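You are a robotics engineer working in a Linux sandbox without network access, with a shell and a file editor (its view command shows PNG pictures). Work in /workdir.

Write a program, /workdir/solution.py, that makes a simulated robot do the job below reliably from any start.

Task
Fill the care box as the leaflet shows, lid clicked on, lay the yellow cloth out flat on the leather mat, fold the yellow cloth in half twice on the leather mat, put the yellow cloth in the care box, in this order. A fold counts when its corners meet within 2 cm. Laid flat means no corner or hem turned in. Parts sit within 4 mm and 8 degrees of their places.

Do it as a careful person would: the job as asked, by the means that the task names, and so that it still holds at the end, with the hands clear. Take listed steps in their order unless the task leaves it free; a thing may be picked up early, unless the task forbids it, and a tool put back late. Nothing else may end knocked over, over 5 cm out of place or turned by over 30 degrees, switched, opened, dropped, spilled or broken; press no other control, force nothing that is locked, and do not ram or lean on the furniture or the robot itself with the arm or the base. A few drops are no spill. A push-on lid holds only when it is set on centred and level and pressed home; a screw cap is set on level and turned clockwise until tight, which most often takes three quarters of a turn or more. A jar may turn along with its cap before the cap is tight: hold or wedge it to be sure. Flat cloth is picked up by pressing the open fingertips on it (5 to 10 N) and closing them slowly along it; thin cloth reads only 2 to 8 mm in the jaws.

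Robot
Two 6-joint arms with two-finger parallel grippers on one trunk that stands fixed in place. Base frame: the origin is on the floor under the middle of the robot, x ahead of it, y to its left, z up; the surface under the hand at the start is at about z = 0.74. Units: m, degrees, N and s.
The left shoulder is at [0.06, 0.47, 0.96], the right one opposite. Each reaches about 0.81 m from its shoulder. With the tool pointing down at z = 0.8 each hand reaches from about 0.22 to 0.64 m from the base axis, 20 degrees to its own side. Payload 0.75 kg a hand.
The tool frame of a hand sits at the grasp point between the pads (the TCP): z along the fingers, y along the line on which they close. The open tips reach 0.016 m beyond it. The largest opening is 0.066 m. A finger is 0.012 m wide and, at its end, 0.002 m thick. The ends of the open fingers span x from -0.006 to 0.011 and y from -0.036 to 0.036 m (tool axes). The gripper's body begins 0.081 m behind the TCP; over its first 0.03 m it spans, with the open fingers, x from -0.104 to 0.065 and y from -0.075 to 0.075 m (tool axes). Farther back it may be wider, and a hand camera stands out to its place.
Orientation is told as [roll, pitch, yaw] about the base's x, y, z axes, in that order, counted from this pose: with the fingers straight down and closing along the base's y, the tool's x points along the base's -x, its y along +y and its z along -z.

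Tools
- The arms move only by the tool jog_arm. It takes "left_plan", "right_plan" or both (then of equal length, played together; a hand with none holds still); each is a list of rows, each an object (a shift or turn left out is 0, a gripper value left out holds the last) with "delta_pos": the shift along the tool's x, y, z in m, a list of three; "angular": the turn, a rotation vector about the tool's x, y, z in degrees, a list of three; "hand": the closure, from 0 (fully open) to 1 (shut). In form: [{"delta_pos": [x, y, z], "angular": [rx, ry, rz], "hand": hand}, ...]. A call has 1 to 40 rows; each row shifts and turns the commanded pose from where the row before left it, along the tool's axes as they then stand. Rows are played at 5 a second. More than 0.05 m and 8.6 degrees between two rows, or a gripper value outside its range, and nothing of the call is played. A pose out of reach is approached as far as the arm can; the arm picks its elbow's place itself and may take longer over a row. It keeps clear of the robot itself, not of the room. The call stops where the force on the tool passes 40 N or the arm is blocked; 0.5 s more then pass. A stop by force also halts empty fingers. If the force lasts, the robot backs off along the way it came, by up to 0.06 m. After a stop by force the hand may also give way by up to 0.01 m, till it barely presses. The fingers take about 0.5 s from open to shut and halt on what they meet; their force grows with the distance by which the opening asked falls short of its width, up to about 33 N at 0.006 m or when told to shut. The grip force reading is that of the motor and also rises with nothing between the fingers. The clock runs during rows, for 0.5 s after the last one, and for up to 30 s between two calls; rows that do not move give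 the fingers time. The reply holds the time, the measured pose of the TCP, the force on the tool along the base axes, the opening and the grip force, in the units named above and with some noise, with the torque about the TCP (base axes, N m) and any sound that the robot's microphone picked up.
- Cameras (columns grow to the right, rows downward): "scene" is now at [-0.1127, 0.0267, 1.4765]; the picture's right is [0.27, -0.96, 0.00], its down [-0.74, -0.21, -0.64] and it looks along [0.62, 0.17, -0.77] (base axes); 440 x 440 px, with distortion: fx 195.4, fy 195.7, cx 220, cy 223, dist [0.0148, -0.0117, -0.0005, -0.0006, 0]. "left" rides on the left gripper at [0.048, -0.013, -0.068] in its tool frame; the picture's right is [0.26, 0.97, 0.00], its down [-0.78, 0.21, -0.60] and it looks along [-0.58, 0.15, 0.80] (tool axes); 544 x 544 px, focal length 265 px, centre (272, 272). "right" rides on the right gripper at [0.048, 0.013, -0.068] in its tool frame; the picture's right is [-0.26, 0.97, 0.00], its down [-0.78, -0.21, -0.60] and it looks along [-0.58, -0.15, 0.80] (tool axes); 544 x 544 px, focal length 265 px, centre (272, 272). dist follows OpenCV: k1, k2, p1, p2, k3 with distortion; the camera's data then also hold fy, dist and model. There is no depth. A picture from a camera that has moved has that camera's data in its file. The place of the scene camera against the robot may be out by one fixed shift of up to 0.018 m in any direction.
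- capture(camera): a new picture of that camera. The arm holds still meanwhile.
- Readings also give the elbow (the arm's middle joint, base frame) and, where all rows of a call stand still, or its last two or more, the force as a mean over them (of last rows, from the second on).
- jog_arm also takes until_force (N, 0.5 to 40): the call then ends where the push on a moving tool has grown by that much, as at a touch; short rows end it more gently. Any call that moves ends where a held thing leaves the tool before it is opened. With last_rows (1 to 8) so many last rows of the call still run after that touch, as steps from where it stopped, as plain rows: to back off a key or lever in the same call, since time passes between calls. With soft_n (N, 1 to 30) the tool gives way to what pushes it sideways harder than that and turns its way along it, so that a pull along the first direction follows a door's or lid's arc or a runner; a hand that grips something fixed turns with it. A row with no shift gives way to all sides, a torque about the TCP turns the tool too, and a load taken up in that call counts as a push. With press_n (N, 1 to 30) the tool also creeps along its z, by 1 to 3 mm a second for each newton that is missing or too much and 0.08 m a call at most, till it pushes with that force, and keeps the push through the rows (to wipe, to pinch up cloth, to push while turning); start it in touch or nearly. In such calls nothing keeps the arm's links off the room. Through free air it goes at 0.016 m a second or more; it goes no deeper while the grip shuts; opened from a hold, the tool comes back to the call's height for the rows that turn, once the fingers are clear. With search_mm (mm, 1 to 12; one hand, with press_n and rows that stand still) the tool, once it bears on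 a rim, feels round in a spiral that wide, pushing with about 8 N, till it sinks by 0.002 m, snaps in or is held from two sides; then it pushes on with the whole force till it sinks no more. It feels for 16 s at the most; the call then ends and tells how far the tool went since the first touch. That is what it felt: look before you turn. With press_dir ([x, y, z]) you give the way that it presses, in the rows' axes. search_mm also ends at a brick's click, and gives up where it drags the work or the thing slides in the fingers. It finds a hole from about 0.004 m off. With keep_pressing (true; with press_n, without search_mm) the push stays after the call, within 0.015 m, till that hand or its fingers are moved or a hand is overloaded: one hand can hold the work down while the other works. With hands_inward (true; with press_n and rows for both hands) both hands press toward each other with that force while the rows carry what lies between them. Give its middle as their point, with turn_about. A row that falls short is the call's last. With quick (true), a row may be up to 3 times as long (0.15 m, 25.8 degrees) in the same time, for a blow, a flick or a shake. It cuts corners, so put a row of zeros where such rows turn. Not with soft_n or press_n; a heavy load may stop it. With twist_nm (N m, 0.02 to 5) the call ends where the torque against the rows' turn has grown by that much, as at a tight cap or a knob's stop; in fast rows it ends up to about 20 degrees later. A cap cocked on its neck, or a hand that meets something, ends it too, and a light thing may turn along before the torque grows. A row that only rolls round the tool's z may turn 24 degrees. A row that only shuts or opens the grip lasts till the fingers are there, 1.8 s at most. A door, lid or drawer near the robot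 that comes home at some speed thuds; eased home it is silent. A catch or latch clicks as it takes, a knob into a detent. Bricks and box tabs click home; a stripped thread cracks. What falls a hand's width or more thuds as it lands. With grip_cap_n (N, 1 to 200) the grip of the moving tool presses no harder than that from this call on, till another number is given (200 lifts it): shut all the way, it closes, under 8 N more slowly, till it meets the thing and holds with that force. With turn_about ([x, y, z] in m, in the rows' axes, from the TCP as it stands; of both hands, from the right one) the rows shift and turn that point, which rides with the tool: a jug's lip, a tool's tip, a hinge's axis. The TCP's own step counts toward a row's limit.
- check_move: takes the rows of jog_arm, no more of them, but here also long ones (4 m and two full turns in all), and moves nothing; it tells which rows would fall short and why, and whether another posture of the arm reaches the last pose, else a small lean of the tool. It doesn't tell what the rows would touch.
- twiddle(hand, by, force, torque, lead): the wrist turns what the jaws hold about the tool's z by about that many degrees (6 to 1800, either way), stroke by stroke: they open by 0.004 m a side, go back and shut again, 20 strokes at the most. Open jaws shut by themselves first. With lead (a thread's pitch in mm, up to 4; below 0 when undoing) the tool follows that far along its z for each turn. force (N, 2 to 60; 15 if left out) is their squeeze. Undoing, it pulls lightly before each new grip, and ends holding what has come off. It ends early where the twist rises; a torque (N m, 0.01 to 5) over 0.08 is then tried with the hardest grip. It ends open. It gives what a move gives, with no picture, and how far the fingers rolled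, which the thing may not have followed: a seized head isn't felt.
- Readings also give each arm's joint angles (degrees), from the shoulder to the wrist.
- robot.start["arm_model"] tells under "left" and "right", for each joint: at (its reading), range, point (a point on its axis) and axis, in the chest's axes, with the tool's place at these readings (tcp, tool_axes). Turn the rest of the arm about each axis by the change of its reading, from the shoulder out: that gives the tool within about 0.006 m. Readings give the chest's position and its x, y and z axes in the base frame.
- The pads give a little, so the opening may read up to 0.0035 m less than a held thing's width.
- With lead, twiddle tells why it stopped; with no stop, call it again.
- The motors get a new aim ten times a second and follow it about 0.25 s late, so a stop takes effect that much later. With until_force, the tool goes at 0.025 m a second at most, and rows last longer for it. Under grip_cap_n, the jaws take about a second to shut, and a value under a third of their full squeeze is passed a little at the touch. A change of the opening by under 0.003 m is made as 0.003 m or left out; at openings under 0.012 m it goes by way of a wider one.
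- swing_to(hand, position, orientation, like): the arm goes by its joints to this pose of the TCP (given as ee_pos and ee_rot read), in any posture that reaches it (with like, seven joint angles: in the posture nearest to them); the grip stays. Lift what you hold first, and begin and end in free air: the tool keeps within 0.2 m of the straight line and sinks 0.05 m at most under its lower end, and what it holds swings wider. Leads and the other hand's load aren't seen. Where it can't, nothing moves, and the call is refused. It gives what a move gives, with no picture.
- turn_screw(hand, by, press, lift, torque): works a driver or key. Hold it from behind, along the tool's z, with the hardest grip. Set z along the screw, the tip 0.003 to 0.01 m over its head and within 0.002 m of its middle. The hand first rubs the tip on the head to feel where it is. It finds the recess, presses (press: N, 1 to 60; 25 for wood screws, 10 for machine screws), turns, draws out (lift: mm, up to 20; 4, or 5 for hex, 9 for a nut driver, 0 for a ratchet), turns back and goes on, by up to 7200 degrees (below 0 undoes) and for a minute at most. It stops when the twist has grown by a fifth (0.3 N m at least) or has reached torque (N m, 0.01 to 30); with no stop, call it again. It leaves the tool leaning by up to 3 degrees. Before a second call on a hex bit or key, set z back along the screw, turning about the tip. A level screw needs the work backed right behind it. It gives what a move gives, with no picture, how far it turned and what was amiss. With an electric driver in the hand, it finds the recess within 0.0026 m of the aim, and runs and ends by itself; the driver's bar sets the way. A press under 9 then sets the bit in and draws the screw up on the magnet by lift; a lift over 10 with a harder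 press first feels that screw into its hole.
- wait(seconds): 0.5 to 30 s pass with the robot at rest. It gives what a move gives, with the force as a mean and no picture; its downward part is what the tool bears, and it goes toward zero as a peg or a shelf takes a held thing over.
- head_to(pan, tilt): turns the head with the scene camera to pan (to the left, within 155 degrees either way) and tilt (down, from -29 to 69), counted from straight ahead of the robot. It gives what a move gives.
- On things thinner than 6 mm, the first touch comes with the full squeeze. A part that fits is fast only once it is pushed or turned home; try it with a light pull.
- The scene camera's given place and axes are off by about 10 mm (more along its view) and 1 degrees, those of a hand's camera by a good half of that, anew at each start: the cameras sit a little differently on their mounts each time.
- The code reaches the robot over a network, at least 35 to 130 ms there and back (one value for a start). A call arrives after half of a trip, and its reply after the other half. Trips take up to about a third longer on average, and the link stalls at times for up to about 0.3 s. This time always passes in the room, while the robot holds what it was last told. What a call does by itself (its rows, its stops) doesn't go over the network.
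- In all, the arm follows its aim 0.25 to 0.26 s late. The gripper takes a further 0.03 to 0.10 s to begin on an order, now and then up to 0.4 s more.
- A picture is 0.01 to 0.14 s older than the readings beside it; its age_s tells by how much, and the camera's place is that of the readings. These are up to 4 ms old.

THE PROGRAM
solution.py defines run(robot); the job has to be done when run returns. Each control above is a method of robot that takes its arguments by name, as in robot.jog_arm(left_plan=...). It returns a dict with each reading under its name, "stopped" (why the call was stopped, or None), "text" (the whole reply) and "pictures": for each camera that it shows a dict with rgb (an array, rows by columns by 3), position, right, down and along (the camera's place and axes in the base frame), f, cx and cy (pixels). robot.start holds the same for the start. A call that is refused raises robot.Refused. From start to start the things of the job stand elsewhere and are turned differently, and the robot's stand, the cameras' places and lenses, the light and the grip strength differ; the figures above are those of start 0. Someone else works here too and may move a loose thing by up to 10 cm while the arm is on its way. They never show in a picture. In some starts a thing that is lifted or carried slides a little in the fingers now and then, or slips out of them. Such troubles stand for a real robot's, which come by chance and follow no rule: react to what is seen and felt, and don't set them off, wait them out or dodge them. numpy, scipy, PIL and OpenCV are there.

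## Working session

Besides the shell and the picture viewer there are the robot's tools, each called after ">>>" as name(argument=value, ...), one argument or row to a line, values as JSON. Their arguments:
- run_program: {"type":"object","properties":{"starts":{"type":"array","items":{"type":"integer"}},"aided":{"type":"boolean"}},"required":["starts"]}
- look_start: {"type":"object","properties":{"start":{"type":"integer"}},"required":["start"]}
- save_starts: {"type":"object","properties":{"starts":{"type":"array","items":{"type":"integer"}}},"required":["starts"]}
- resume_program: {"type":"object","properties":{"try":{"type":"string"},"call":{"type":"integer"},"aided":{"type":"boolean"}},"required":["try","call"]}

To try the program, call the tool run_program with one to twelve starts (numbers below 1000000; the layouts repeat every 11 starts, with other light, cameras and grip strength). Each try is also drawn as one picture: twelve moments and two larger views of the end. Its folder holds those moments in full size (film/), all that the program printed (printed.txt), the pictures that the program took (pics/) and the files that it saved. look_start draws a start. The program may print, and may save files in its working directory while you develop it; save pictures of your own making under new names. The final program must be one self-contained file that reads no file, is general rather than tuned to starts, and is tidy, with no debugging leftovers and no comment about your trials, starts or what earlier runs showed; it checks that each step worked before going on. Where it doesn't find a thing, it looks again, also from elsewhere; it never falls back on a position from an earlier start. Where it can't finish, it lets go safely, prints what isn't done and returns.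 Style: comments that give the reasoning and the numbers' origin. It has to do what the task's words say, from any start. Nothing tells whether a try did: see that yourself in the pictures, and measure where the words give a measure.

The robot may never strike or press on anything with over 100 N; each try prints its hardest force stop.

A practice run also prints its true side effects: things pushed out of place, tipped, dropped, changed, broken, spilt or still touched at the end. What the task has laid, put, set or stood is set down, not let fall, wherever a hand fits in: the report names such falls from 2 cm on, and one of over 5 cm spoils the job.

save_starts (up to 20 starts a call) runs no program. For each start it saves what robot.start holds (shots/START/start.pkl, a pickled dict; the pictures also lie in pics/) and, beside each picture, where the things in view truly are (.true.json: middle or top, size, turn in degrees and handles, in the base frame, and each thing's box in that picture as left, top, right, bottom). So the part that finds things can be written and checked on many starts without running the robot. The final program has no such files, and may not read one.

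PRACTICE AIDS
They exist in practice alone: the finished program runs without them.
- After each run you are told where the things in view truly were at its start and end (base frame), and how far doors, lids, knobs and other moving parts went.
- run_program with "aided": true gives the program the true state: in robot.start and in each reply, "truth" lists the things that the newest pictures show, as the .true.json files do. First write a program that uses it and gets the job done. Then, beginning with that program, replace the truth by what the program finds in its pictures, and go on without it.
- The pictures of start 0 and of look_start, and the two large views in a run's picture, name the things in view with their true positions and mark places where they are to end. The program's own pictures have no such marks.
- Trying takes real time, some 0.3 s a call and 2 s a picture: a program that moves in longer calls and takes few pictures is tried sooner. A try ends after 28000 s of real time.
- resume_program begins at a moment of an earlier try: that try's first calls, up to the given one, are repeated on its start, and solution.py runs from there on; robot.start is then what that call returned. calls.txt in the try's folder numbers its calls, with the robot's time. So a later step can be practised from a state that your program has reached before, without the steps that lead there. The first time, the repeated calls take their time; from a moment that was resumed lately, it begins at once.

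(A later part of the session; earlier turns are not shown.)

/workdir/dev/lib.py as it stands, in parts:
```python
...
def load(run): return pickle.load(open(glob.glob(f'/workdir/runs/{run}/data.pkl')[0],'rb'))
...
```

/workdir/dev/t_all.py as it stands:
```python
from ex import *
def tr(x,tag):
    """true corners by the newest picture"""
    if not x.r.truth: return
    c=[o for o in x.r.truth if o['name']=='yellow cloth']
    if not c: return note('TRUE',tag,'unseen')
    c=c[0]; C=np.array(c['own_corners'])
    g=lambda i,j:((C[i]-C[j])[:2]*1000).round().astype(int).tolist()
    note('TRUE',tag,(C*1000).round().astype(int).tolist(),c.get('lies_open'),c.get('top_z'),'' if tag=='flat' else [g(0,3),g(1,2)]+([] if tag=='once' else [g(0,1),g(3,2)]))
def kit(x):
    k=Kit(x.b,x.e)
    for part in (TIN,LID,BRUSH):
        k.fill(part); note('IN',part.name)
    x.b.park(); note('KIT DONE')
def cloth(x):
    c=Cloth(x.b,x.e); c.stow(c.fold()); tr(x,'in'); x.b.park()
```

```bash
cd /workdir; cat src/h_kit.py; cat src/f_eyes.py
```

```text
# ----------------------------------------------------------------------------
# Filling the box
# ----------------------------------------------------------------------------
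# The lowest spots of a leaning hand, in tool axes: its camera, its body's edge, its fingers' backs.
HAND_SPOTS = np.array([[0.07, y, -0.055] for y in (-0.025, 0, 0.025)]
                      + [[0.065, y, -0.081] for y in steps(0.075, 0.03)]
                      + [[0.004, side * (0.036 + 0.4 * s), TIP - s] for side in (1, -1) for s in (0, 0.02, 0.04)])
HAND_BODY = np.array([[x, y, -0.081] for x in (-0.104, 0.065) for y in (-0.075, 0.075)])
BENCH_BEYOND_MAT = 0.442     # the top of a higher bench begins 0.455 left of the mat's middle
CLUTTER_TOP = 0.057      # above the table: the heap of cloth and the candle arm


def grip_pose(part, place, axes):
    """The pose in which the fingers cross the part's middle, their lower corners clear of the table."""
    tilt = np.radians(attitude_parts(axes)[1])
    hold = min(part.hold, part.height - 0.001 - 0.005 * np.sin(tilt))
    return at_tips(place[:3] - hold * UP + unit(at_height(axes[:, 2], 0)) * hold / 2 * np.tan(tilt), axes)


class Clutter:
    """Where tall things stand, by a scene picture."""

    def __init__(self, view):
        self.view, self.area = view, TABLE_AREA
        tall = view.mask("dark") + view.mask("brush") + view.mask("cloth")
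        self.tall = np.float32(view.flatten(tall, self.area, TABLE_Z + 0.02) > 0.5)
        self.tall[:int(0.04 / self.area.cell)] = 0           # the dark floor before the table

    def lift_over(self, points, part, place):
        """How far the points have to rise to clear all but the part itself."""
        local = (points - place[:3]) @ about_z(place[3])
        own = np.hypot(np.maximum(abs(local[:, 0]) - (part.length or 0) / 2, 0), local[:, 1]) < part.width / 2 + 0.025
        under = (self.area.look_up(self.tall, points) > 0.3) & ~own
        return np.max(TABLE_Z + CLUTTER_TOP - points[under, 2], initial=0.0)


class Kit:
    """Clears the mat of the box, and puts the tin, its lid and the brush into it."""

    def __init__(self, body, eyes):
        self.body, self.eyes = body, eyes
        self.clutter = self.stand = None
        self.last_seen = {}

    # -- the box ---------------------------------------------------------------
    def place_box(self):
        """Slides the box to the mat's left side, recesses away from the robot, all in the left arm's reach."""
        body, eyes = self.body, self.eyes
        goal = np.array([0.45, eyes.mat[1] + MAT_SIZE[1] / 2 + BOX_SIZE[0] / 2 + 0.017, 0, -90])
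        for _ in range(6):
            box = eyes.find_box()
            gap = np.r_[goal[:2] - box[:2], 0, wrap(goal[3] - box[3])]
            if norm(gap[:2]) < 0.015 and abs(gap[3]) < 5:
                return
            way = self.box_drag(box, gap)
            body.travel("left", *raised(way[0], 0.035), opening=0.03)
            body.settle("left")
            if not body.lower("left", way[0], above=0.015) and 0.003 < body.shut("left", 200) < 0.009:
                body.move("left", *(raised(pose, 0.002) for pose in way[1:]), step=0.015)
                body.settle("left")
            body.back_off("left")
        raise Trouble("the box could not be moved off the mat")

    def box_drag(self, box, gap):
        """Poses of a hand that holds one of the tray's walls, for as much of the way as it reaches."""
        arm, bench = self.body.arms["left"], self.eyes.mat[1] + BENCH_BEYOND_MAT
        walls = [([side * 0.105, 0], 90) for side in (1, -1)] + [([0, -0.142], 0)]
        beyond = max(placed(box, BOX_EDGES[0])[:, 1].max() + 0.003 - bench, 0.03)      # the box passes under that top
        for share in (1.0, 0.5, 0.25):
            ways = []
            for (wall, across), flip, bow in itertools.product(walls, (0, 180), (0, 0.04, 0.08)):
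                way, left_most = [], []
                for t in np.linspace(0, share, 13):
                    # It turns before it is quite there, and if need be on a bow away from the side bench.
                    now = box[:4] + gap * [t, t * t if gap[1] > 0 else t, 0, min(1.25 * t, 1)]
                    now[1] -= bow * np.sin(np.pi * t)
                    pos, axes = at_tips(placed(now, [*wall, -0.012]), attitude(now[3] + across + flip))
                    way.append((pos, axes))
                    left_most += [*(pos + HAND_BODY @ axes.T)[:, 1], placed(now, BOX_EDGES[0])[:, 1].max() - beyond]
                rolls = np.array([arm.inverse(*pose)[5] for pose in way])
                if all(arm.reaches(*pose) for pose in way) and abs(np.diff(rolls)).max() < 90 and max(left_most) < bench:
                    ways.append((abs(rolls).max() + 100 * (across == 0) + 2000 * bow, way))
            if ways:
                return min(ways, key=lambda way: way[0])[1]
        raise Trouble("the box is out of reach")

    # -- taking a part ---------------------------------------------------------
    def look_round(self):
        """Notes the clutter, and a free spot on the mat where both hands can reach."""
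        view = self.eyes.overview()
        self.clutter = Clutter(view)
        edge, z = self.eyes.mat[1] - MAT_SIZE[1] / 2, self.eyes.mat[2]
        spots = [np.array([x, edge + y, z]) for x, y in ((0.41, 0.055), (0.34, 0.09), (0.41, 0.12), (0.34, 0.16))]
        free = [sample(view.mask("mat"), view.project(np.r_[circle(spot, 0.04, z, 12)[0], circle(spot, 0.02, z, 6)[0]]))
                .mean() > 0.85 for spot in spots]
        self.stand = spots[np.argmax(free)]
        return view

    def stand_pose(self, hand, part, tilt):
        out = self.body.arms[hand].outward(self.stand)
        return grip_pose(part, self.stand + part.height * UP, attitude(out, tilt, out))

    def best_grip(self, part, place):
        """The left hand upright if it reaches.  Else a hand leans, about its closing line only."""
        options, arm = [], self.body.arms["left"]
        yaws = place[3] + np.array([0, 180]) if part.length else arm.outward(place) + steps(60, 20)
        for yaw in yaws:
            pose = grip_pose(part, place, attitude(yaw))
            if arm.reaches(*pose) and arm.reaches(*raised(pose, 0.05)):
                # A fallen brush is taken with its bristles to the hand's left, as stand_up() needs.
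                wrong = part is FALLEN_BRUSH and yaw != place[3]
                options.append((0.05 * abs(wrap(yaw - arm.outward(place))) + 30 * wrong - 60, "left", pose))
        for (hand, arm), off in itertools.product(self.body.arms.items(), range(-60, 61, 5)):
            toward = arm.outward(place) + off
            skew = abs(wrap(toward - place[3], 180)) if part.length else 0     # the fingers turn it as they shut
            for tilt in range(2, part.steepest + 1 if skew <= 50 else 0):
                pose = grip_pose(part, place, attitude(toward, tilt, toward))
                if arm.reaches(*pose) and arm.reaches(*self.stand_pose(hand, part, tilt)):
                    options.append((tilt + 0.1 * abs(off) + 0.35 * skew, hand, pose))
                    break
        if not options:
            raise Miss(f"the {part.name} is out of reach")
        return min(options, key=lambda o: o[0] + 1500 * self.clutter.lift_over(
            o[2][0] + HAND_SPOTS @ o[2][1].T, part, place))[1:]

    def hover(self, part, place):
        """Looks at the part from right above its grip.  Returns its form and place, the hand and its pose."""
        body, form, hand = self.body, part, None
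        for _ in range(4):
            before, (hand, pose) = hand, self.best_grip(form, place)
            if before not in (None, hand):
                body.park(before)
            body.travel(hand, *raised(pose, form.hold + 0.04), opening=MAX_OPEN)
            found = self.eyes.identify(part, self.eyes.shoot(hand), place)
            if found is None:
                break
            form, place = found
            new_hand, new_pose = self.best_grip(form, place)
            if new_hand == hand and norm(new_pose[0] - pose[0]) < 0.015 and norm(rot_vec(new_pose[1] @ pose[1].T)) < 0.4:
                return form, place, hand, new_pose
        body.park()
        return None

    def find(self, part):
        """Tries where the part was last seen, then the scene picture, then the hand cameras' wider views."""
        def places():
            if part.name in self.last_seen:
                yield self.last_seen.pop(part.name)
            yield from self.eyes.candidates(part, [self.look_round()], 2)
            yield from self.eyes.candidates(part, self.eyes.wide_views() + [self.look_round()], 4)
        for place in places():
            try:
                found = self.hover(part, place)
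            except Miss:
                continue
            if found:
                return found
        raise Miss(f"the {part.name} was not found within reach")

    def holds(self, hand, part):
        # The pads give, so the opening reads up to 0.0035 less than the width.
        return -0.0035 < self.body.width(hand) - part.width < 0.001 and self.body.state[hand + "_finger_force"] > 8

    def take(self, hand, part, pose):
        body = self.body
        body.move(hand, raised(pose, part.hold + 0.012), step=0.02)
        body.settle(hand)
        if body.lower(hand, pose):
            raise Miss(f"the fingers came down on the {part.name}")
        body.settle(hand, within=0.001, tries=2)
        body.shut(hand, 20 if part is LID else 200)
        if not self.holds(hand, part):
            raise Miss(f"the {part.name} was not gripped")

    def carry(self, hand, part, *way, step=0.025):
        if self.body.move(hand, *way, step=step) or not self.holds(hand, part):
            raise Miss(f"the {part.name} slipped")

    def set_down(self, hand, part, pose, yaw):
        body = self.body
        self.carry(hand, part, raised(pose, 0.005), step=0.015)
        body.settle(hand, within=0.002)
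        body.move(hand, raised(pose, -0.001))
        body.back_off(hand)
        self.last_seen[part.name] = np.array([*(self.stand + part.height * UP), yaw, 0, 0])
        if hand == "right":
            body.park(hand)

    def bring_near(self, hand, part, place):
        """Carries a part to the free spot, no higher than the things on the way ask for."""
        start = self.body.aim[hand]
        goal = self.stand_pose(hand, part, attitude_parts(start[1])[1])
        arm, routes = self.body.arms[hand], []
        rim = circle((0, 0), max(part.width, part.length or 0) / 2 + 0.005, 0, 12)[0]
        for bow in (0, 0.04, -0.04, 0.08):
            middle = (start[0] + goal[0]) / 2
            out = arm.outward(middle)           # from here on the hand leans in the arm's plane
            middle = middle + bow * heading(out), attitude(out, attitude_parts(start[1])[1], out)
            poses = self.body.line(hand, start, middle, 0.02) + self.body.line(hand, middle, goal, 0.02)
            spots = [np.r_[pos + HAND_SPOTS @ axes.T, at_height(pos, TABLE_Z) + rim] for pos, axes in poses]
            lift = max(self.clutter.lift_over(np.concatenate(spots), part, place), 0.011,
                       max(self.eyes.ground(pos) for pos, _ in poses) - TABLE_Z + 0.009)
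            if bow == 0 or arm.reaches(*middle):
                routes.append((lift + 0.05 * abs(bow), [raised(pose, lift) for pose in (start, middle, goal)]))
        self.carry(hand, part, *min(routes, key=lambda route: route[0])[1])
        self.set_down(hand, part, goal, attitude_parts(goal[1])[0])

    def stand_up(self, place, pose):
        """Rights a fallen brush: each hand rolls 45 degrees, and the right one takes its back from the left."""
        body, yaw = self.body, attitude_parts(pose[1])[0]
        if abs(wrap(yaw - place[3])) > 90:      # the wrist cannot turn to it yet
            self.take("left", FALLEN_BRUSH, pose)
            return self.bring_near("left", FALLEN_BRUSH, place)
        self.take("left", FALLEN_BRUSH, (pose[0] + 0.025 * heading(yaw), pose[1]))
        top, rolled = self.stand + 0.05 * UP, attitude(0, 45, -90)
        lying = rolled @ FINGERS_DOWN           # the fallen brush's axes, as held
        held = at_tips(top + lying @ [0.025, 0, -FALLEN_BRUSH.hold], rolled)
        self.carry("left", FALLEN_BRUSH, raised(body.aim["left"], 0.03), raised(held, 0.01), held)
        body.settle("left")
        back = top + lying @ [-0.025, -FALLEN_BRUSH.width / 2, -FALLEN_BRUSH.height / 2]
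        standing, leant = attitude(0, 45, 90) @ FINGERS_DOWN, attitude(0, 25, 0)
        meet = at_tips(back + standing @ [0, 0, -BRUSH.hold], standing @ leant)
        away = meet[0] + 0.05 * standing[:, 2], meet[1]
        body.travel("right", *away, opening=0.05)
        body.settle("right")
        body.move("right", meet, step=0.012)
        body.settle("right")
        body.shut("right", 200)
        if not self.holds("right", BRUSH):
            body.set_opening(["right"], 0.05)
            body.move("right", away, step=0.015)
            body.park("right")
            self.set_down("left", FALLEN_BRUSH, grip_pose(FALLEN_BRUSH, self.stand + [0.025, 0, 0.024], attitude(0)), 0)
            raise Miss("the brush was not handed over")
        body.set_opening(["left"], 0.055)
        body.shift("left", 0.06 * lying[:, 2], step=0.015)
        body.park("left")
        out = body.arms["right"].outward(self.stand)
        goal = grip_pose(BRUSH, self.stand + BRUSH.height * UP - 0.025 * heading(out), attitude(out, 25, out))
        self.carry("right", BRUSH, raised(goal, 0.02))
        return self.set_down("right", BRUSH, goal, out)

    def fetch(self, part):
        """Ends with the part upright in the left hand."""
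        for _ in range(5):
            form, place, hand, pose = self.find(part)
            upright = attitude_parts(pose[1])[1] < 1
            if upright and form is FALLEN_BRUSH:
                self.stand_up(place, pose)
                continue
            if upright and part.length:         # a little off its middle, both ends are in the picture
                pose = pose[0] + 0.006 * pose[1][:, 0], pose[1]
            self.take(hand, form, pose)
            if upright:
                return
            self.bring_near(hand, form, place)
        raise Miss(f"the {part.name} could not be brought within reach")

    # -- putting a part in -----------------------------------------------------
    def seat(self, part):
        """Where the middle of the part's top belongs.  The lid's top is 0.002 thick."""
        height = TIN.height + 0.002 if part is LID else part.height
        return placed(self.eyes.box, [*(SLOT if part.length else POCKET), height - BOX_HEIGHT + BOX_FLOOR + 0.001])

    def line_up(self, part, yaw):
        """Sees the held part and the box in one picture.  Returns the pose that seats it, or None."""
        body, eyes = self.body, self.eyes
        view = eyes.shoot("left")
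        box = eyes.fit_box(view, eyes.box)
        held, share = part.measure_held(view, [0.002 if part.length else -0.004, 0, part.hold - TIP, 0, 0, 0])
        note("   held", (1000 * held[:3]).round(1), held[3:].round(), round(share, 2), box is None or ((box - eyes.box)[:4] * [1e3, 1e3, 1e3, 1]).round(1))
        if share < 0.45 or abs(held[5]) > 12 or (box is None and not part.length):
            return None
        if not part.length:                     # the brush hides its slot, but has room to spare in it
            eyes.box = box
        axes = attitude(yaw) @ FINGERS_DOWN @ frame(held)[1].T @ FINGERS_DOWN
        pose = self.seat(part) - axes @ FINGERS_DOWN @ held[:3], axes
        return pose if pose[0][2] - TIP > eyes.box[2] + 0.0005 else None       # slid up so far, the fingers would bear

    def lower_in(self, part, seated, depth):
        """Lowers a part that is lined up.  Returns whether it went down.

        The tin and the lid have under a millimetre of play.  Tipped, they dip one
        edge past the rim while still 0.004 off; drawn against the rim they centre
        themselves, and are then set level.
        """
        body, side = self.body, unit(at_height(seated[1][:, 1], 0))      # `side` points to the bench
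        low_edge = self.seat(part) + (depth - part.height) * UP - part.width / 2 * side
        start = raised(seated, depth)

        def tipped(angle, aside, sunk):
            turn = rot(np.radians(angle) * np.cross(side, UP))
            return low_edge + turn @ (start[0] - low_edge) + aside * side - sunk * UP, turn @ start[1]

        angle, aside = (0, 0) if part.length else (7, 0.004 if part is TIN else -0.004)
        body.move("left", tipped(angle, aside, -0.003), step=0.004)
        body.settle("left", within=0.001)
        body.move("left", tipped(angle, aside, 0.005), tipped(angle, -0.7 * aside, 0.005),
                  tipped(angle / 2, -0.5 * aside, 0.006), tipped(0, -0.4 * aside, 0.007), tipped(0, 0, 0.009), step=0.002)
        note("   hook", ((body.pose("left")[0] - body.aim["left"][0]) * 1000).round(1))
        if body.pose("left")[0][2] > start[0][2] - 0.004:
            return False
        body.move("left", raised(seated, -0.003), step=0.003)
        note("   down", ((body.pose("left")[0] - seated[0]) * 1000).round(1))
        return body.pose("left")[0][2] < seated[0][2] + 0.0045

    def put_in(self, part):
        body, eyes = self.body, self.eyes
        self.fetch(part)
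        start, depth = body.aim["left"], 0.009 if part is LID else BOX_HEIGHT - BOX_FLOOR
        yaw = eyes.box[3] + (0 if part.length else 90)
        pose = grip_pose(part, self.seat(part), attitude(yaw))
        over = raised(pose, depth + 0.02)
        beside = np.array([over[0][0] - 0.05, eyes.box[1] - BOX_SIZE[0] / 2 - 0.08, over[0][2]]), over[1]
        if start[0][1] < beside[0][1]:          # low over the free mat, where a slip does no harm
            self.carry("left", part, raised(start, 0.011), (at_height(beside[0], start[0][2] + 0.011), over[1]), beside)
        else:
            self.carry("left", part, (at_height(start[0], max(start[0][2], over[0][2])), start[1]))
        body.settle("left", within=0.004)       # the load may hold it down, and it has to clear the box
        self.carry("left", part, over, raised(pose, depth + 0.009))
        for _ in range(3):
            body.settle("left", within=0.002, tries=2)
            pose = self.line_up(part, yaw)
            if pose is None or not self.holds("left", part):
                break
            if self.lower_in(part, pose, depth):
                body.back_off("left")
                return
            self.carry("left", part, raised(pose, depth + 0.009), step=0.008)
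        if self.holds("left", part):            # it sits askew in the fingers, or the box is not where it was
            goal = self.stand_pose("left", part, 0)
            self.carry("left", part, raised(body.aim["left"], 0.025))
            self.carry("left", part, (at_height(goal[0], body.aim["left"][0][2]), goal[1]))
            self.set_down("left", part, goal, attitude_parts(goal[1])[0])
        raise Miss(f"the {part.name} did not go in")

    def is_in(self, part):
        """Looks down on the part's place, from two sides if need be."""
        body, eyes = self.body, self.eyes
        for yaw in (-45, 0):
            if yaw == 0:
                eyes.find_box()
            body.travel("left", *at_tips(self.seat(part) + 0.06 * UP, attitude(eyes.box[3] + 90 + yaw)), opening=MAX_OPEN)
            view = eyes.shoot("left")
            box = eyes.fit_box(view, eyes.box, least=30)
            if box is not None:
                eyes.box = box
                seat = self.seat(part)
                place, share = part.measure(view, seat, 0.01, (box[3],))
                note("   check", part.name, (1000 * (place[:3] - seat)).round(1), place[3:].round(1), round(share, 2), round(part.looks_right(view, place), 2))
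                if share * part.looks_right(view, place) > 0.45 and norm(place[:3] - seat) < 0.0045:
                    return True
        return False

    def press_lid(self):
        """Presses the lid's middle with the shut fingertips."""
        body = self.body
        pose = at_tips(self.seat(LID) - 0.002 * heading(0), attitude(0))     # the hand gives way outwards
        body.travel("left", *raised(pose, 0.025), opening=0.0)
        body.lower("left", raised(pose, 0.004), above=0.006)
        for force in (15, 28):
            if "snap" not in body.heard:
                body.press("left", force, [{}] * 8)
        body.shift("left", 0.06 * UP, step=0.02)
        body.back_off("left")

    def fill(self, part):
        """Puts one part in and checks it; whatever goes wrong, it is looked for and taken afresh."""
        for _ in range(6):
            try:
                self.place_box()
                self.look_round()
                self.body.heard = ""
                self.put_in(part)
                if part is LID and "snap" not in self.body.heard:
                    self.press_lid()
                if self.is_in(part) and (part is not LID or "snap" in self.body.heard):
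                    return
                if "snap" in self.body.heard and part is LID:
                    break                       # taking the lid again would pull the tin out with it
                self.last_seen[part.name] = np.array([*self.seat(part), self.eyes.box[3], 0, 0])
            except Miss as miss:
                print(f"{miss}; trying again")
                self.body.back_off(*HANDS)
        raise Trouble(f"the {part.name} is not in its place")
class Eyes:
    """Takes pictures and finds the things of the job in them."""

    def __init__(self, body):
        self.body = body
        pictures = body.robot.start["pictures"]
        self.cameras = {h: Camera(pictures[h], body.arms[h], body.reading(h)) for h in HANDS}
        self.cameras["scene"] = Camera(pictures["scene"])
        self.mat = self.box = None

    def shoot(self, name):
        if name in HANDS:                       # the hand creeps on a little after a move
            self.body.play({name: [{}] * 2})
        return View(self.body.robot.capture(camera=name)["pictures"][name], self.cameras[name])

    def overview(self):
        self.body.park()
        return self.shoot("scene")

    def viewpoint(self, hand, target, distance, yaw, tilt=0.0, floor=0.1):
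        """A pose from which the hand camera sees `target` above the fingers, or None."""
        arm = self.body.arms[hand]
        sight = unit([-0.27, -0.07 * arm.sign, 0.96])        # towards the picture's upper middle
        for tilt in np.arange(tilt, 56, 3.0):
            axes = attitude(yaw, tilt, arm.outward(target))
            pos = target - axes @ (distance * sight + self.cameras[hand].in_tool()[0])
            pos[2] = max(pos[2], TABLE_Z + floor)
            if arm.reaches(pos, axes) and pos[0] < 0.6:      # the leaflets stand beyond x = 0.72
                return pos, axes
        return None

    def look(self, hand, target, distance, yaw=None, **limits):
        yaw = self.body.arms[hand].outward(target) if yaw is None else yaw
        pose = self.viewpoint(hand, np.asarray(target, float), distance, yaw, **limits)
        if pose is None:
            return None
        self.body.travel(hand, *pose)
        return self.shoot(hand)

    def survey(self):
        """Calibrates both arms and all cameras on the mat and the box."""
        body = self.body
        body.park()
        body.set_opening(HANDS, MAX_OPEN)
        for pan, tilt in ((12, 53), (16, 50), (8, 56), (20, 55)):
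            body.state = body.robot.head_to(pan=pan, tilt=tilt)
            scene = self.shoot("scene")
            learn_grey([scene])
            mat, box = rough_mat(scene), rough_box(scene)
            if mat is None or box is None:
                continue
            views = {"scene": [scene]}
            for hand, target in (("left", (mat[:3] + box[:3]) / 2), ("right", mat[:3] - [0, 0.08, 0])):
                out = body.arms[hand].outward(target)
                # Each joint has to take well-spread angles for its offset to show.
                found = [self.look(hand, target, distance, out + turn, tilt=lean) for turn, lean, distance in (
                    (-140, 25, 0.3), (-85, -12, 0.22), (-45, 30, 0.3), (0, -12, 0.3), (10, 30, 0.24),
                    (60, 0, 0.2), (95, 30, 0.32), (140, 0, 0.24))]
                views[hand] = [view for view in found if view]
                learn_grey(views[hand])
                body.park()
            again = self.shoot("scene")
            moved = [now is None or norm(now[:2] - then[:2]) > 0.01 or abs(wrap(now[3] - then[3])) > 4
                     for now, then in ((rough_mat(again), mat), (rough_box(again), box))]
            if any(moved):
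                continue
            self.mat, self.box, share = calibrate(self.cameras, views, mat, box)
            for hand in HANDS:
                body.resync(hand)
            if min(share.values()) > 0.7:
                return
        raise Trouble("the mat and the box were not found")

    def fit_box(self, view, box, least=15):
        """The box in a hand's picture, within some millimetres of `box`, or None if too little of it agrees."""
        box = prior = np.array([*box[:2], self.mat[2] + BOX_HEIGHT - 0.0015, box[3], 0, 0])
        for reach in (12, 6, 3):
            edges = box_edges(view, box, reach)
            box = solve(box, prior, 3 * np.array([0.004, 0.004, 0.001, 1, 0.2, 0.2]),
                        [(range(6), lambda values: edges.misses(view, values))], 0.2 * reach)
        fits = abs(edges.misses(view, box)) < 1.2
        return box if fits.sum() > least and fits.mean() > 0.6 else None

    def find_box(self):
        """Finds the box in the scene picture and measures it with the left hand's camera."""
        for turn in (0, -60, 60):
            box = rough_box(self.overview())
            if box is not None:
                view = self.look("left", box[:3], 0.3, self.body.arms["left"].outward(box) + turn)
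                box = self.fit_box(view, BOX.align(view, box, 0.016, 3)[1], least=60) if view else None
            if box is not None:
                self.box = box
                return box
        raise Trouble("the box was not found")

    def ground(self, point):
        """The height of what a thing stands on at this place."""
        def within(thing, middle, size):
            return (abs(((np.array(point[:2]) - thing[:2]) @ about_z(thing[3])[:2, :2]) - middle) < size / 2).all()
        if within(self.box, 0, BOX_SIZE):
            return self.box[2] - (BOX_HEIGHT - BOX_FLOOR) * within(self.box, TRAY, TRAY_SIZE)
        return self.mat[2] - MAT_THICK * (not within(self.mat, 0, MAT_SIZE))

    def wide_views(self):
        views = []
        for hand, target, yaws in (("right", [0.55, -0.12], (0, 70)), ("left", [0.55, 0.12], (-20,)),
                                   ("left", [0.45, 0.45], (0,))):
            views += [self.look(hand, at_height(target, TABLE_Z), 0.33, yaw) for yaw in yaws]
            self.body.park()
        return [view for view in views if view]

    def candidates(self, part, views, count=3):
        """The likeliest places of a part, on the table or on the box, best first."""
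        area, found = Area((0.26, -0.42), (0.74, 0.68), 0.0015), []
        for z in (self.mat[2] + part.height, self.box[2] + part.height):
            weights = [cv2.erode(view.shows(area, z), np.ones((31, 31))) for view in views]
            score = sum(w * part.match(view, area, z) for w, view in zip(weights, views)) / (sum(weights) + 0.3)
            for cell in np.argwhere((score == ndimage.maximum_filter(score, 41)) & (score > 0.1)):
                place = area.place(*cell)
                if abs(self.ground(place) + part.height - z) < 0.01:
                    found.append((score[tuple(cell)], np.array([*place, self.ground(place) + part.height, 0, 0, 0])))
        places = [place for _, place in sorted(found, key=lambda f: -f[0])[:count]]
        if part.length:                         # the way it points, from the spread of its colour
            for place in places:
                near = Area.around(place, 0.08, 0.002)
                mask = sum(view.flatten(view.mask("brush"), near, place[2] - 0.008) for view in views)
                spread = np.cov(near.points(0)[..., :2].reshape(-1, 2).T, aweights=mask.ravel() ** 2 + 1e-9)
                place[3] = bearing(np.linalg.eigh(spread)[1][:, 1])
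        return places

    def identify(self, part, view, near):
        """The part's form (a brush may have fallen) and place in a close picture, or None."""
        area, best = Area.around(near, 0.11, 0.0015), (0.0, None)
        score = part.match(view, area, near[2]) * (np.linalg.norm(area.points(near[2]) - near[:3], axis=2) < 0.05)
        spot = area.place(*np.unravel_index(score.argmax(), score.shape))
        forms = ((BRUSH, 180), (FALLEN_BRUSH, 360)) if part.length else ((part, 1),)
        ground, lifts = self.ground(spot), [0]
        if sample(view.mask("cloth"), view.project(circle(spot, 0.045, ground, 24)[0])).mean() > 0.4:
            lifts += [0.008, 0.016, 0.024]      # it may lie on the cloth,
        if ground > self.mat[2] + 0.01:
            lifts += [-0.009, -0.017, 0.011]    # in a recess, or on the tin
        for lift in lifts:
            for form, turn in forms:
                place, share = form.measure(view, at_height(spot, ground + form.height + lift), 0.035, range(0, turn, 4))
                share *= form.looks_right(view, place)
                if share > best[0] + 0.1 * (lift != 0):
                    best = share, (form, place)
            if best[0] > 0.7:
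                break
        self.best=best[0]
        return best[1] if best[0] > (0.7 if part is TIN else 0.45) else None
```

```bash
cd /workdir; ls -t dev/*.py | head -20; cat dev/t_f2.py; echo ------; cat dev/t_two.py; echo -----; cat dev/t_pl.py; cat dev/at.py; ls runs | tail -30 | tr '\n' ' '; ls dev/cal
```

```text
dev/at.py
dev/t_all.py
dev/t_pl.py
dev/t_st.py
dev/lib.py
dev/t_two.py
dev/t_tent.py
dev/t_ip.py
dev/t_f2.py
dev/t_eg.py
dev/t_sp.py
dev/st.py
dev/pp.py
dev/ex.py
dev/t_z.py
dev/tv.py
dev/t_in.py
dev/t_kit.py
dev/t_reg.py
dev/t_k2.py
from t_all import *
def go(x):
    c=Cloth(x.b,x.e); b=x.b; J=nextjob(); c.__dict__.update(J)
    s=c.look(c.middle,0.34,0.001); tell('once',s); s=c.fold_twice(s); tr(x,'twice')
    if J.get('go'): c.stow(s); tr(x,'in')
    b.park()
------
from t_all import *
def spin(c,s,by=90,shift=(0.0,-0.075),force=3):
    b=c.body; place=s.centre+[*shift,0]; first=s.yaw
    c.come_down('left',at_tips(s.centre+0.002*UP,attitude(first)),MAX_OPEN,within=0.002)
    c.rub('left',force,*(at_tips(s.centre+t*(place-s.centre)+0.003*UP,attitude(first+t*by)) for t in (0.5,1)))
    b.shift('left',0.04*UP,step=0.015)
    s=c.look(place,0.36,0.001); tell('once',s); return s
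def tent2(c,sheet,leans=(22,33),ins=(0.013,0.011),w=0.05,order=('right','left'),end=0.085,back=0.04,low=0.016,slack=0.003):
    body,corners=c.body,sheet.corners
    middles = {"right": (corners[0] + corners[1]) / 2, "left": (corners[2] + corners[3]) / 2}
    left = unit(middles["left"] - middles["right"]); near = np.cross(UP, left)
    spots = {"left": sheet.edge(middles["left"], left) - ins[0] * left, "right": sheet.edge(middles["right"], -left) + ins[1] * left}
    poses={'left':c.touching("left", spots["left"], bearing(-left),leans[0]),'right':c.touching("right", spots["right"], bearing(left), leans[1])}
    for h in order:
        if not c.pinch(h,poses[h],w,squeeze=200): raise Miss('grip')
    held = {hand: (body.fingertips(hand), body.pose(hand)[1]) for hand in HANDS}
    def both(nearer, height, lean):
        turn = rot(np.radians(lean) * np.cross(UP, near))
        return {hand: (tips + nearer * near + height * UP + slack/2*left*(1 if hand=='right' else -1) - TIP * turn @ axes[:, 2], turn @ axes) for hand, (tips, axes) in held.items()}
    c.carry(both(0, 0.05, 0), step=0.015); body.robot.tag='lift'; c.eyes.shoot('left'); body.robot.tag=''; probe('lift')
    c.carry(both(0, 0.165, 0), step=0.015); probe('up')
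    c.carry(both(-back-0.01, 0.16, 20), *(both((end+back) * t - back, 0.135 - (0.135-low) * t, 20 + 25 * t) for t in np.linspace(0, 1, 6)), step=0.012); probe('down')
    c.let_go(HANDS, 0.02, 0.025)
    s=c.look(sheet.centre, 0.28, 0.004); tell('twice',s); return s
def go(x):
    c=Cloth(x.b,x.e); b=x.b; J=nextjob()
    if J.pop('spin',0): s=spin(c,c.look(c.middle,0.34,0.001))
    else: s=c.look(c.middle+[0,-0.07,0],0.36,0.001)
    tent2(c,s,**J); tr(x,'twice')
-----
from t_all import *
def plough(c,edge,inward,thick,opening,push,gap=0.005,lean=0):
    yaw = wrap(bearing(inward) + 90, 180)
    pos, axes = c.touching("left", at_height(edge, c.z + thick / 2) + (opening / 2 - gap) * inward, yaw)
    turned = rot((thick / opening) * np.cross(inward, UP)) @ axes
    return c.pinch("left", (pos + TIP * (axes - turned)[:, 2], turned), opening, push * opening * inward, 200)
def go(x):
    c=Cloth(x.b,x.e); b=x.b; J=dict(out=90,side=0,wide=0.035,push=0.6,thick=0.006,high=0.042,gap=0.005,rel=0); J.update(nextjob()); note(J); g=type('J',(),J)
    s=c.look(np.array([0.413,c.middle[1],c.z]),0.28,0.004); tell('turned',s); probe('before')
    out=heading(s.yaw+g.out); edge=s.edge(s.centre+g.side*np.cross(UP,out),out)
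    plough(c,edge,-out,g.thick,g.wide,g.push,g.gap); probe('shut'); x.r.tag='grip'; x.e.shoot('left'); x.r.tag=''
    p=b.fingertips('left'); R=b.aim['left'][1]; yaw=attitude_parts(R)[0]
    c.carry({'left':c.carried('left',p+0.035*out+g.high*UP,yaw)},{'left':c.carried('left',p+0.08*out+g.high*UP,yaw)},step=0.015); probe('dragged')
    x.r.tag='grip'; x.e.shoot('left'); x.r.tag=''
    c.carry({'left':c.carried('left',p+0.105*out+0.012*UP,yaw)},step=0.015)
    if g.rel: c.unhand('left',out)
    else: c.let_go(['left'],0.03,0.0)
    s=c.look(s.centre+0.08*out,0.28,0.004); tell('end',s); probe('end')
"""top views at note tags: at.py RUN[,RUN] tag[|tag] cols [x0 y0 x1 y1 cell] ; env K = which occurrences"""
import sys,os,re; sys.path.insert(0,'/workdir/dev')
from lib import *
a=sys.argv; box=[float(v) for v in a[4:9]] if len(a)>4 else [0.26,0.0,0.62,0.37,0.0012]
ims=[];lab=[]
for r in [q for r in a[1].split(',') for q in sorted(glob.glob(f'/workdir/runs/{r}'+('' if '_' in r else '*')))]:
    ns=[(int(l.split()[0]),l.split()[1]) for l in open(r+'/notes.txt') if re.match(r'\d+ (%s) '%a[2],l)]
    if 'K' in os.environ: ns=eval('ns[%s]'%os.environ['K'])
    if not ns: continue
    r=r.split('/')[-1]; d,V=views(r); start=int(r.split('start')[1]); dy=0.05*(start%11==8)
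    for n,tag in ns:
        i=max(i for i,p in enumerate(d['pics']) if p['n']<=n and p['cam']!='scene')
        v=V(i); A=Area((box[0],box[1]+dy),(box[2],box[3]+dy),box[4]); im=np.clip(v.flatten(v.rgb,A,d['cal']['mat'][2]+0.001),0,255).astype(np.uint8)[::-1,::-1,::-1].copy()
        t=[o for o in d['pics'][i]['truth'] or [] if o['name']=='yellow cloth']
        if t:
            m=d['cal']['mat']
            for k,c in enumerate(t[0]['own_corners']):
                p=placed(m,np.array(c)-[0.455,0.195+dy,0.742]); q=np.array(A.shape)-1-(p[:2]-A.low)/A.cell
                cv2.circle(im,(int(q[1]),int(q[0])),2,(255,0,0),-1); cv2.putText(im,'ABCD'[k],(int(q[1])+3,int(q[0])-3),0,0.4,(255,0,0),1)
        ims.append(im); lab.append(f"{r[:3]}_{start} {tag} n{n}")
mont(ims,'/workdir/dev/m.png',cols=int(a[3]),size=ims[0].shape[1::-1],labels=lab); print(len(ims))
082_start2 083_start2 084_start2 085_start2 086_start2 087_start2 088_start2 089_start2 090_start2 091_start2 092_start2 093_start2 094_start2 095_start2 096_start2 097_start2 098_start2 099_start2 100_start2 101_start2 102_start0 102_start1 102_start10 102_start3 102_start4 102_start5 102_start6 102_start7 102_start8 102_start9 0.pkl
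1.pkl
10.pkl
15.pkl
2.pkl
3.pkl
4.pkl
5.pkl
6.pkl
7.pkl
8.pkl
9.pkl
```

```bash
cd /workdir; cat dev/t_tent.py; python3 - <<'E'
import json,glob
for s in range(11):
    t=json.load(open(glob.glob(f'shots/{s}/pics/*scene.true.json')[0]))
    t=t if isinstance(t,list) else t.get('things',t)
    print(s,[(o['name'][:9],[round(v*1000) for v in o['centre'][:2]]) for o in t if any(k in o['name'] for k in ('tin','lid','brush','box'))])
E
grep -v "^[0-9]*  *\(held\|hook\|down\|check\)" runs/102_start7/notes.txt | cut -c1-200 | tail -40
```

```text
from t_all import *
def tent(c,s,a=0.0,w=0.05,back=0.04,end=0.1,lean=45):
    b=c.body; left=s.left
    spot=s.corners.mean(0)+a*s.ahead
    ok=c.pinch('left',c.touching('left',at_height(spot,c.z+0.002),s.yaw),w)
    if b.width('left')>0.005: note('full',b.shut('left',200))
    tips,axes=b.fingertips('left'),b.pose('left')[1]
    def at(d,h,l):
        turn=rot(np.radians(l)*np.cross(UP,left)); return {'left':(tips+d*left+h*UP-TIP*turn@axes[:,2],turn@axes)}
    c.carry(at(0,0.165,0),step=0.015); probe('up')
    c.carry(at(-back-0.01,0.16,20),*(at((end+back)*t-back,0.135-0.119*t,20+(lean-20)*t) for t in np.linspace(0,1,6)),step=0.012); probe('down')
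    c.let_go(['left'],0.02,0.025)
    s=c.look(tips+(end-0.06)*left,0.28,0.004); tell('twice',s); return s
def go(x):
    c=Cloth(x.b,x.e); b=x.b; J=nextjob()
    s=c.look(c.middle,0.34,0.001); s=tent(c,s,**J); tr(x,'twice')
579    seen [([308.0, 31.0], [-33, 79], [0.033, 0.112]), ([312.0, 45.0], [-36, 77], [0.042, 0.071]), ([429.0, 262.0], [158, -92], [0.028, 0.043])]
588 a corner of the cloth was lost from sight; trying again
593 rough [0.381 0.148 0.747] 0.39
602    seen [([307.0, 31.0], [-33, 78], [0.033, 0.107]), ([312.0, 45.0], [-38, 77], [0.039, 0.072]), ([429.0, 262.0], [158, -93], [0.028, 0.042])]
611 a corner of the cloth was lost from sight; trying again
616 rough [0.381 0.148 0.747] 0.39
625    seen [([312.0, 45.0], [-38, 76], [0.04, 0.071]), ([428.0, 262.0], [159, -91], [0.028, 0.045])]
634 a corner of the cloth was lost from sight; trying again
639 rough [0.381 0.148 0.747] 0.39
648    seen [([307.0, 31.0], [-34, 77], [0.033, 0.106]), ([312.0, 45.0], [-38, 77], [0.039, 0.038]), ([429.0, 263.0], [160, -90], [0.028, 0.046])]
657 a corner of the cloth was lost from sight; trying again
662 rough [0.381 0.148 0.747] 0.39
671    seen [([312.0, 45.0], [-37, 77], [0.04, 0.072]), ([429.0, 263.0], [158, -90], [0.029, 0.046])]
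680 a corner of the cloth was lost from sight; trying again
685 rough [0.381 0.148 0.747] 0.39
694    seen [([301.0, 157.0], [64, 121], [0.024, 0.048]), ([307.0, 31.0], [-34, 78], [0.034, 0.107]), ([312.0, 45.0], [-36, 77], [0.04, 0.072]), ([429.0, 263.0], [160, -90], [0.028, 0.047])]
703 a corner of the cloth was lost from sight; trying again
708 rough [0.381 0.148 0.747] 0.39
717    seen [([308.0, 31.0], [-34, 79], [0.033, 0.11]), ([312.0, 45.0], [-37, 76], [0.042, 0.07]), ([429.0, 263.0], [160, -90], [0.027, 0.047])]
726 a corner of the cloth was lost from sight; trying again
731 rough [0.381 0.148 0.747] 0.39
740    seen [([308.0, 31.0], [-33, 79], [0.034, 0.113]), ([312.0, 45.0], [-37, 77], [0.039, 0.037]), ([428.0, 263.0], [159, -89], [0.027, 0.049])]
749 a corner of the cloth was lost from sight; trying again
752 Traceback (most recent call last):
  File "/workdir/dev/ex.py", line 66, in run
    try: go(x)
         ~~^^^
  File "solution.py", line 3, in go
    def go(x): kit(x); cloth(x)
                       ~~~~~^^^
  File "/workdir/dev/t_all.py", line 16, in cloth
    c=Cloth(x.b,x.e); c.stow(c.fold()); tr(x,'in'); x.b.park()
                             ~~~~~~^^
  File "/workdir/src/i_cloth.py", line 360, in fold
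    return self.fold_twice(self.fold_once(self.lay_out()))
                                          ~~~~~~~~~~~~^^
  File "/workdir/src/i_cloth.py", line 284, in lay_out
    raise Trouble("the cloth does not lie flat")
lib.Trouble: the cloth does not lie flat
Traceback (most recent call last):
  File "<stdin>", line 5, in <module>
KeyError: 'centre'
```

```bash
cd /workdir; python3 - <<'E'
import json,glob
for s in range(11):
    t=json.load(open(glob.glob(f'shots/{s}/pics/*scene.true.json')[0]))
    t=t if isinstance(t,list) else t.get('things',t)
    if s==0: print(json.dumps(t)[:1500])
    print(s,[(o['name'][:9],[round(v*1000) for v in (o.get('centre') or o.get('middle') or o.get('top'))[:2]]) for o in t if any(k in o['name'] for k in ('tin','lid','brush','box'))])
E
grep -v "^[0-9]*  *\(held\|hook\|down\|check\)" runs/102_start7/notes.txt | cut -c1-200 | head -40
```

```text
[{"name": "care box", "centre": [0.435, 0.39, 0.753], "size": [0.216, 0.29, 0.022], "yaw": -28.0, "tilt": 1, "foot_top_z": [0.74, 0.766], "box": [145, 196, 217, 255]}, {"name": "polish tin", "centre": [0.567, -0.036, 0.759], "size": [0.052, 0.052, 0.038], "yaw": -91.0, "tilt": 0, "foot_top_z": [0.74, 0.778], "box": [265, 214, 277, 226]}, {"name": "polish brush", "centre": [0.638, -0.175, 0.757], "size": [0.106, 0.024, 0.035], "yaw": 77.0, "tilt": 0, "foot_top_z": [0.74, 0.775], "box": [290, 209, 313, 223]}, {"name": "polish tin lid", "centre": [0.513, -0.116, 0.745], "size": [0.057, 0.057, 0.011], "yaw": -83.0, "tilt": 0, "foot_top_z": [0.74, 0.751], "box": [280, 229, 293, 239]}, {"name": "yellow cloth", "centre": [0.389, -0.132, 0.758], "corners": [[0.358, -0.022, 0.741], [0.422, -0.271, 0.763], [0.49, -0.228, 0.741], [0.369, -0.014, 0.765]], "top_z": 0.792, "own_corners": [[0.358, -0.022, 0.741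], [0.364, -0.124, 0.741], [0.49, -0.228, 0.741], [0.319, -0.151, 0.741]], "lies_open": 0.24, "box": [260, 242, 324, 273]}, {"name": "leather mat", "top": [0.455, 0.195, 0.742], "size": [0.36, 0.386], "yaw": -90.0}, {"name": "care box", "top": [0.418, 0.357, 0.747], "size": [0.2, 0.2], "yaw": -28.0}, {"name": "long candle arm", "centre": [0.31, -0.595, 0.769], "size": [0.26, 0.025, 0.057], "yaw": -90.0, "tilt": 0, "foot_top_z": [0.74, 0.797], "box": [384, 289, 454, 317]}, {"name": "candlestick foot", "centre": [0.49, -0.595, 0.819], "size": [0.128, 0.128, 0.158], "yaw": -90.0, "tilt":
0 [('care box', [435, 390]), ('polish ti', [567, -36]), ('polish br', [638, -175]), ('polish ti', [513, -116]), ('care box', [418, 357])]
1 [('care box', [425, 459]), ('polish ti', [517, -23]), ('polish br', [651, -134]), ('polish ti', [557, -110]), ('care box', [461, 453])]
2 [('care box', [457, 382]), ('polish ti', [476, -88]), ('polish br', [615, -75]), ('polish ti', [607, -167]), ('care box', [494, 378])]
3 [('care box', [387, 442]), ('polish ti', [661, 179]), ('polish br', [559, -66]), ('polish ti', [614, -151]), ('care box', [385, 479])]
4 [('care box', [489, 428]), ('polish ti', [465, -44]), ('polish br', [680, -155]), ('polish ti', [568, -142]), ('care box', [453, 435])]
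5 [('care box', [471, 415]), ('polish ti', [521, -56]), ('polish br', [608, -87]), ('polish ti', [522, -142]), ('care box', [464, 378])]
6 [('care box', [489, 421]), ('polish ti', [576, -20]), ('polish br', [676, 196]), ('polish ti', [616, -114]), ('care box', [478, 456])]
7 [('care box', [454, 416]), ('polish ti', [493, -46]), ('polish br', [628, -75]), ('polish ti', [661, 113]), ('care box', [486, 397])]
8 [('care box', [537, 444]), ('polish ti', [483, -9]), ('polish br', [625, 81]), ('polish ti', [615, -61]), ('care box', [531, 408])]
9 [('care box', [414, 419]), ('polish ti', [590, -36]), ('polish br', [645, -203]), ('polish ti', [522, -143]), ('care box', [416, 456])]
10 [('care box', [491, 420]), ('polish ti', [479, -52]), ('polish br', [599, -77]), ('polish ti', [688, -198]), ('care box', [460, 441])]
135 IN tin
183 the lid was not found within reach; trying again
253 HEARD 253 snap
259 IN lid
327 IN brush
328 KIT DONE
329 rough [ 0.402 -0.156  0.747] 0.21
338    seen [([497.0, -226.0], [129, -143], [0.148, 0.076]), ([441.0, -41.0], [150, -126], [0.036, 0.053]), ([330.0, -148.0], [-80, 25], [0.062, 0.049]), ([442.0, -273.0], [50, 130], [0.039, 0.033]), 
348    pinch right [ 0.9  0.  -1.4] 0
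349 STOP 349 in row 6 (right hand): the held thing left the tool
350    width 0.002
354    set down [[4.0, -1.0, 0.0, 742]]
358 rough [ 0.347 -0.06   0.747] 0.3
367    seen [([309.0, -204.0], [40, 127], [0.08, 0.059]), ([430.0, 25.0], [-167, -61], [0.061, 0.076]), ([331.0, 65.0], [-113, -26], [0.15, 0.045]), ([308.0, -204.0], [39, 126], [0.074, 0.065]), ([432
381    pinch left [ 2.2 -3.5  2.5] 0
382    width 0.0017
387    pinch right [-0.4 -0.2 -1.4] 0
388    width 0.0021
388    yaws {'left': np.float64(-90.00000000000003), 'right': np.float64(90.0)}
389    P pinched [342, 50, 742] rel ABC [[35, -42, -1], [17, -115, -2], [-27, -242, -2]] 0.28
410 rough [0.433 0.184 0.747] 0.97
416 flat 0.957 [280, 290, 293, 288] [413, 401] [103, 111, 100, 92] [436, 185] -1 TRUE 0.97 z749 [280, 288, 293, 294, 401, 415]
416 spots {'left': array([0.438, 0.314, 0.742]), 'right': array([0.426, 0.054, 0.742])}
423    pinch left [ 0.9 -1.7  1.3] 0
424    width 0.002
429    pinch right [1.5 2.8 1.5] 24
430    width 0.0034
442 once 0.493 [125, 304, 145, 293] [330, 325] [98, 118, 96, 98] [411, 187] 1 TRUE 0.51 z761 [12, 13]
449    pinch left [1.  0.1 1.2] 4
450    width 0.0025
463 twice 0.232 [141, 150, 145, 117] [185, 204] [124, 110, 97, 100] [412, 263] 1 TRUE 0.24 z785 [11, 14, 18, 40, 49, 57]
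463 the second fold is uneven; trying again
468 rough [0.412 0.265 0.747] 0.22
477    seen [([479.0, 176.0], [81, 171], [0.098, 0.15]), ([484.0, 335.0], [180, -90], [0.15, 0.15]), ([335.0, 332.0], [-94, 4], [0.125, 0.15]), ([339.0, 216.0], [-28, 90], [0.077, 0.138]), ([483.0, 17
487    pinch left [ 2.  -0.5  1.8] 0
488 STOP 488 in row 6 (left hand): the held thing left the tool
488    width 0.006
493    set down [[4.0, -7.0, 0.0, 745]]
497 rough [0.394 0.311 0.747] 0.23
506    seen [([455.0, 222.0], [79, 167], [0.15, 0.146]), ([471.0, 380.0], [177, -79], [0.15, 0.029]), ([333.0, 391.0], [-104, -8], [0.12, 0.15]), ([460.0, 224.0], [79, 173], [0.097, 0.102]), ([473.0, 
```

```bash
cd /workdir; for r in 069 070 071 072 073 074 075 076 077 078 079 080 081 082 083 084 085 086 087 088 089 090; do d=$(ls -d runs/${r}_* | head -1); echo "$r $(grep -h JOB $d/printed.txt $d/notes.txt 2>/dev/null| cut -c1-130 | head -1) || $(grep -h 'TRUE twice' $d/notes.txt 2>/dev/null | tail -1 | sed 's/.*\]\] 0/0/')"; done; ls runs/068_start2; grep -h "once" runs/068_start2/notes.txt | cut -c1-160
```

```text
069 JOB L=[dict(w=.044,gap=.004,roll=1.5,pin=0),dict(),dict(),dict(roll=5),dict(roll=5),dict(roll=1.5)] || 
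070 JOB L=[dict(),dict(),dict(roll=5),dict(roll=5),dict(roll=3,sweep=8),dict(roll=3,sweep=8)] || 
071 JOB stow=1 || 0.28 0.763 [[3, 7], [-4, 9], [14, -22], [7, -20]]
072 JOB go=1 || 0.36 0.784 [[3, 7], [-54, 221], [20, 6], [-37, 220]]
073 JOB L=[dict(t='across'),dict(t='across'),dict(t='along'),dict(t='along'),dict(t='across',w=.064),dict(t='across',w=.064)] || 
074 JOB a=0.0 || 0.26 0.767 [[11, 5], [-32, 1], [26, 4], [-17, 0]]
075 JOB a=0.035 || 0.26 0.802 [[22, -106], [38, 114], [24, 13], [40, 233]]
076 JOB a=0.055 || 0.25 0.774 [[-2, 35], [-24, 5], [-1, 37], [-23, 7]]
077 JOB go=0 || 0.28 0.76 [[2, 7], [4, 15], [6, 15], [8, 23]]
078 JOB go=0 || 0.24 0.78 [[2, 7], [-9, 26], [24, -9], [13, 10]]
079 JOB go=0,a=0.04 || 0.37 0.772 [[3, 7], [-45, 232], [11, 2], [-37, 227]]
080 JOB go=0,a=0.03,lean=15 || 0.26 0.776 [[2, 7], [10, 16], [5, -14], [13, -5]]
081 JOB go=0 || 0.26 0.769 [[2, 6], [-2, 7], [7, -1], [3, 0]]
082 JOB go=0 || 0.27 0.777 [[2, 7], [-28, 24], [38, 4], [8, 21]]
083 JOB go=0,a=0.065 || 0.27 0.772 [[2, 7], [-28, 17], [39, 1], [9, 11]]
084 JOB by=90 || 
085 JOB spin=1 || 0.26 0.793 [[29, 66], [5, 15], [-44, 38], [-68, -13]]
086 JOB a=0.095,bias=0.015 || 0.27 0.763 [[2, 7], [-3, 6], [-1, 10], [-6, 9]]
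087 JOB a=0.05,comb=0.02,L=0.058 || 0.27 0.781 [[2, 7], [-1, 9], [14, 21], [11, 23]]
088 JOB a=0.05,comb=0.02,L=0.058 || 0.26 0.78 [[3, 7], [-5, 9], [11, 16], [3, 18]]
089 JOB a=0.095,bias=0.015,comb=0.02,L=0.058 || 0.29 0.761 [[2, 7], [-2, 4], [-4, 34], [-8, 31]]
090 JOB go=1 || 0.27 0.765 [[3, 7], [-2, 4], [-3, 8], [-8, 5]]
calls.txt
data.pkl
film
film.png
notes.txt
pics
printed.txt
solution.py
78 once 0.491 [137, 298, 145, 287] [327, 324] [95, 105, 97, 101] [412, 186] 0 TRUE 0.51 z756 [8, 8]
78 TRUE once [[476, 336, 743], [466, 43, 744], [467, 35, 743], [473, 329, 743]] 0.51 0.756 [[3, 7], [-1, 8]]
    s=c.fold_once(s); tr(x,'once'); s=c.fold_twice(s); tr(x,'twice'); c.stow(s); tr(x,'in'); b.park()
```

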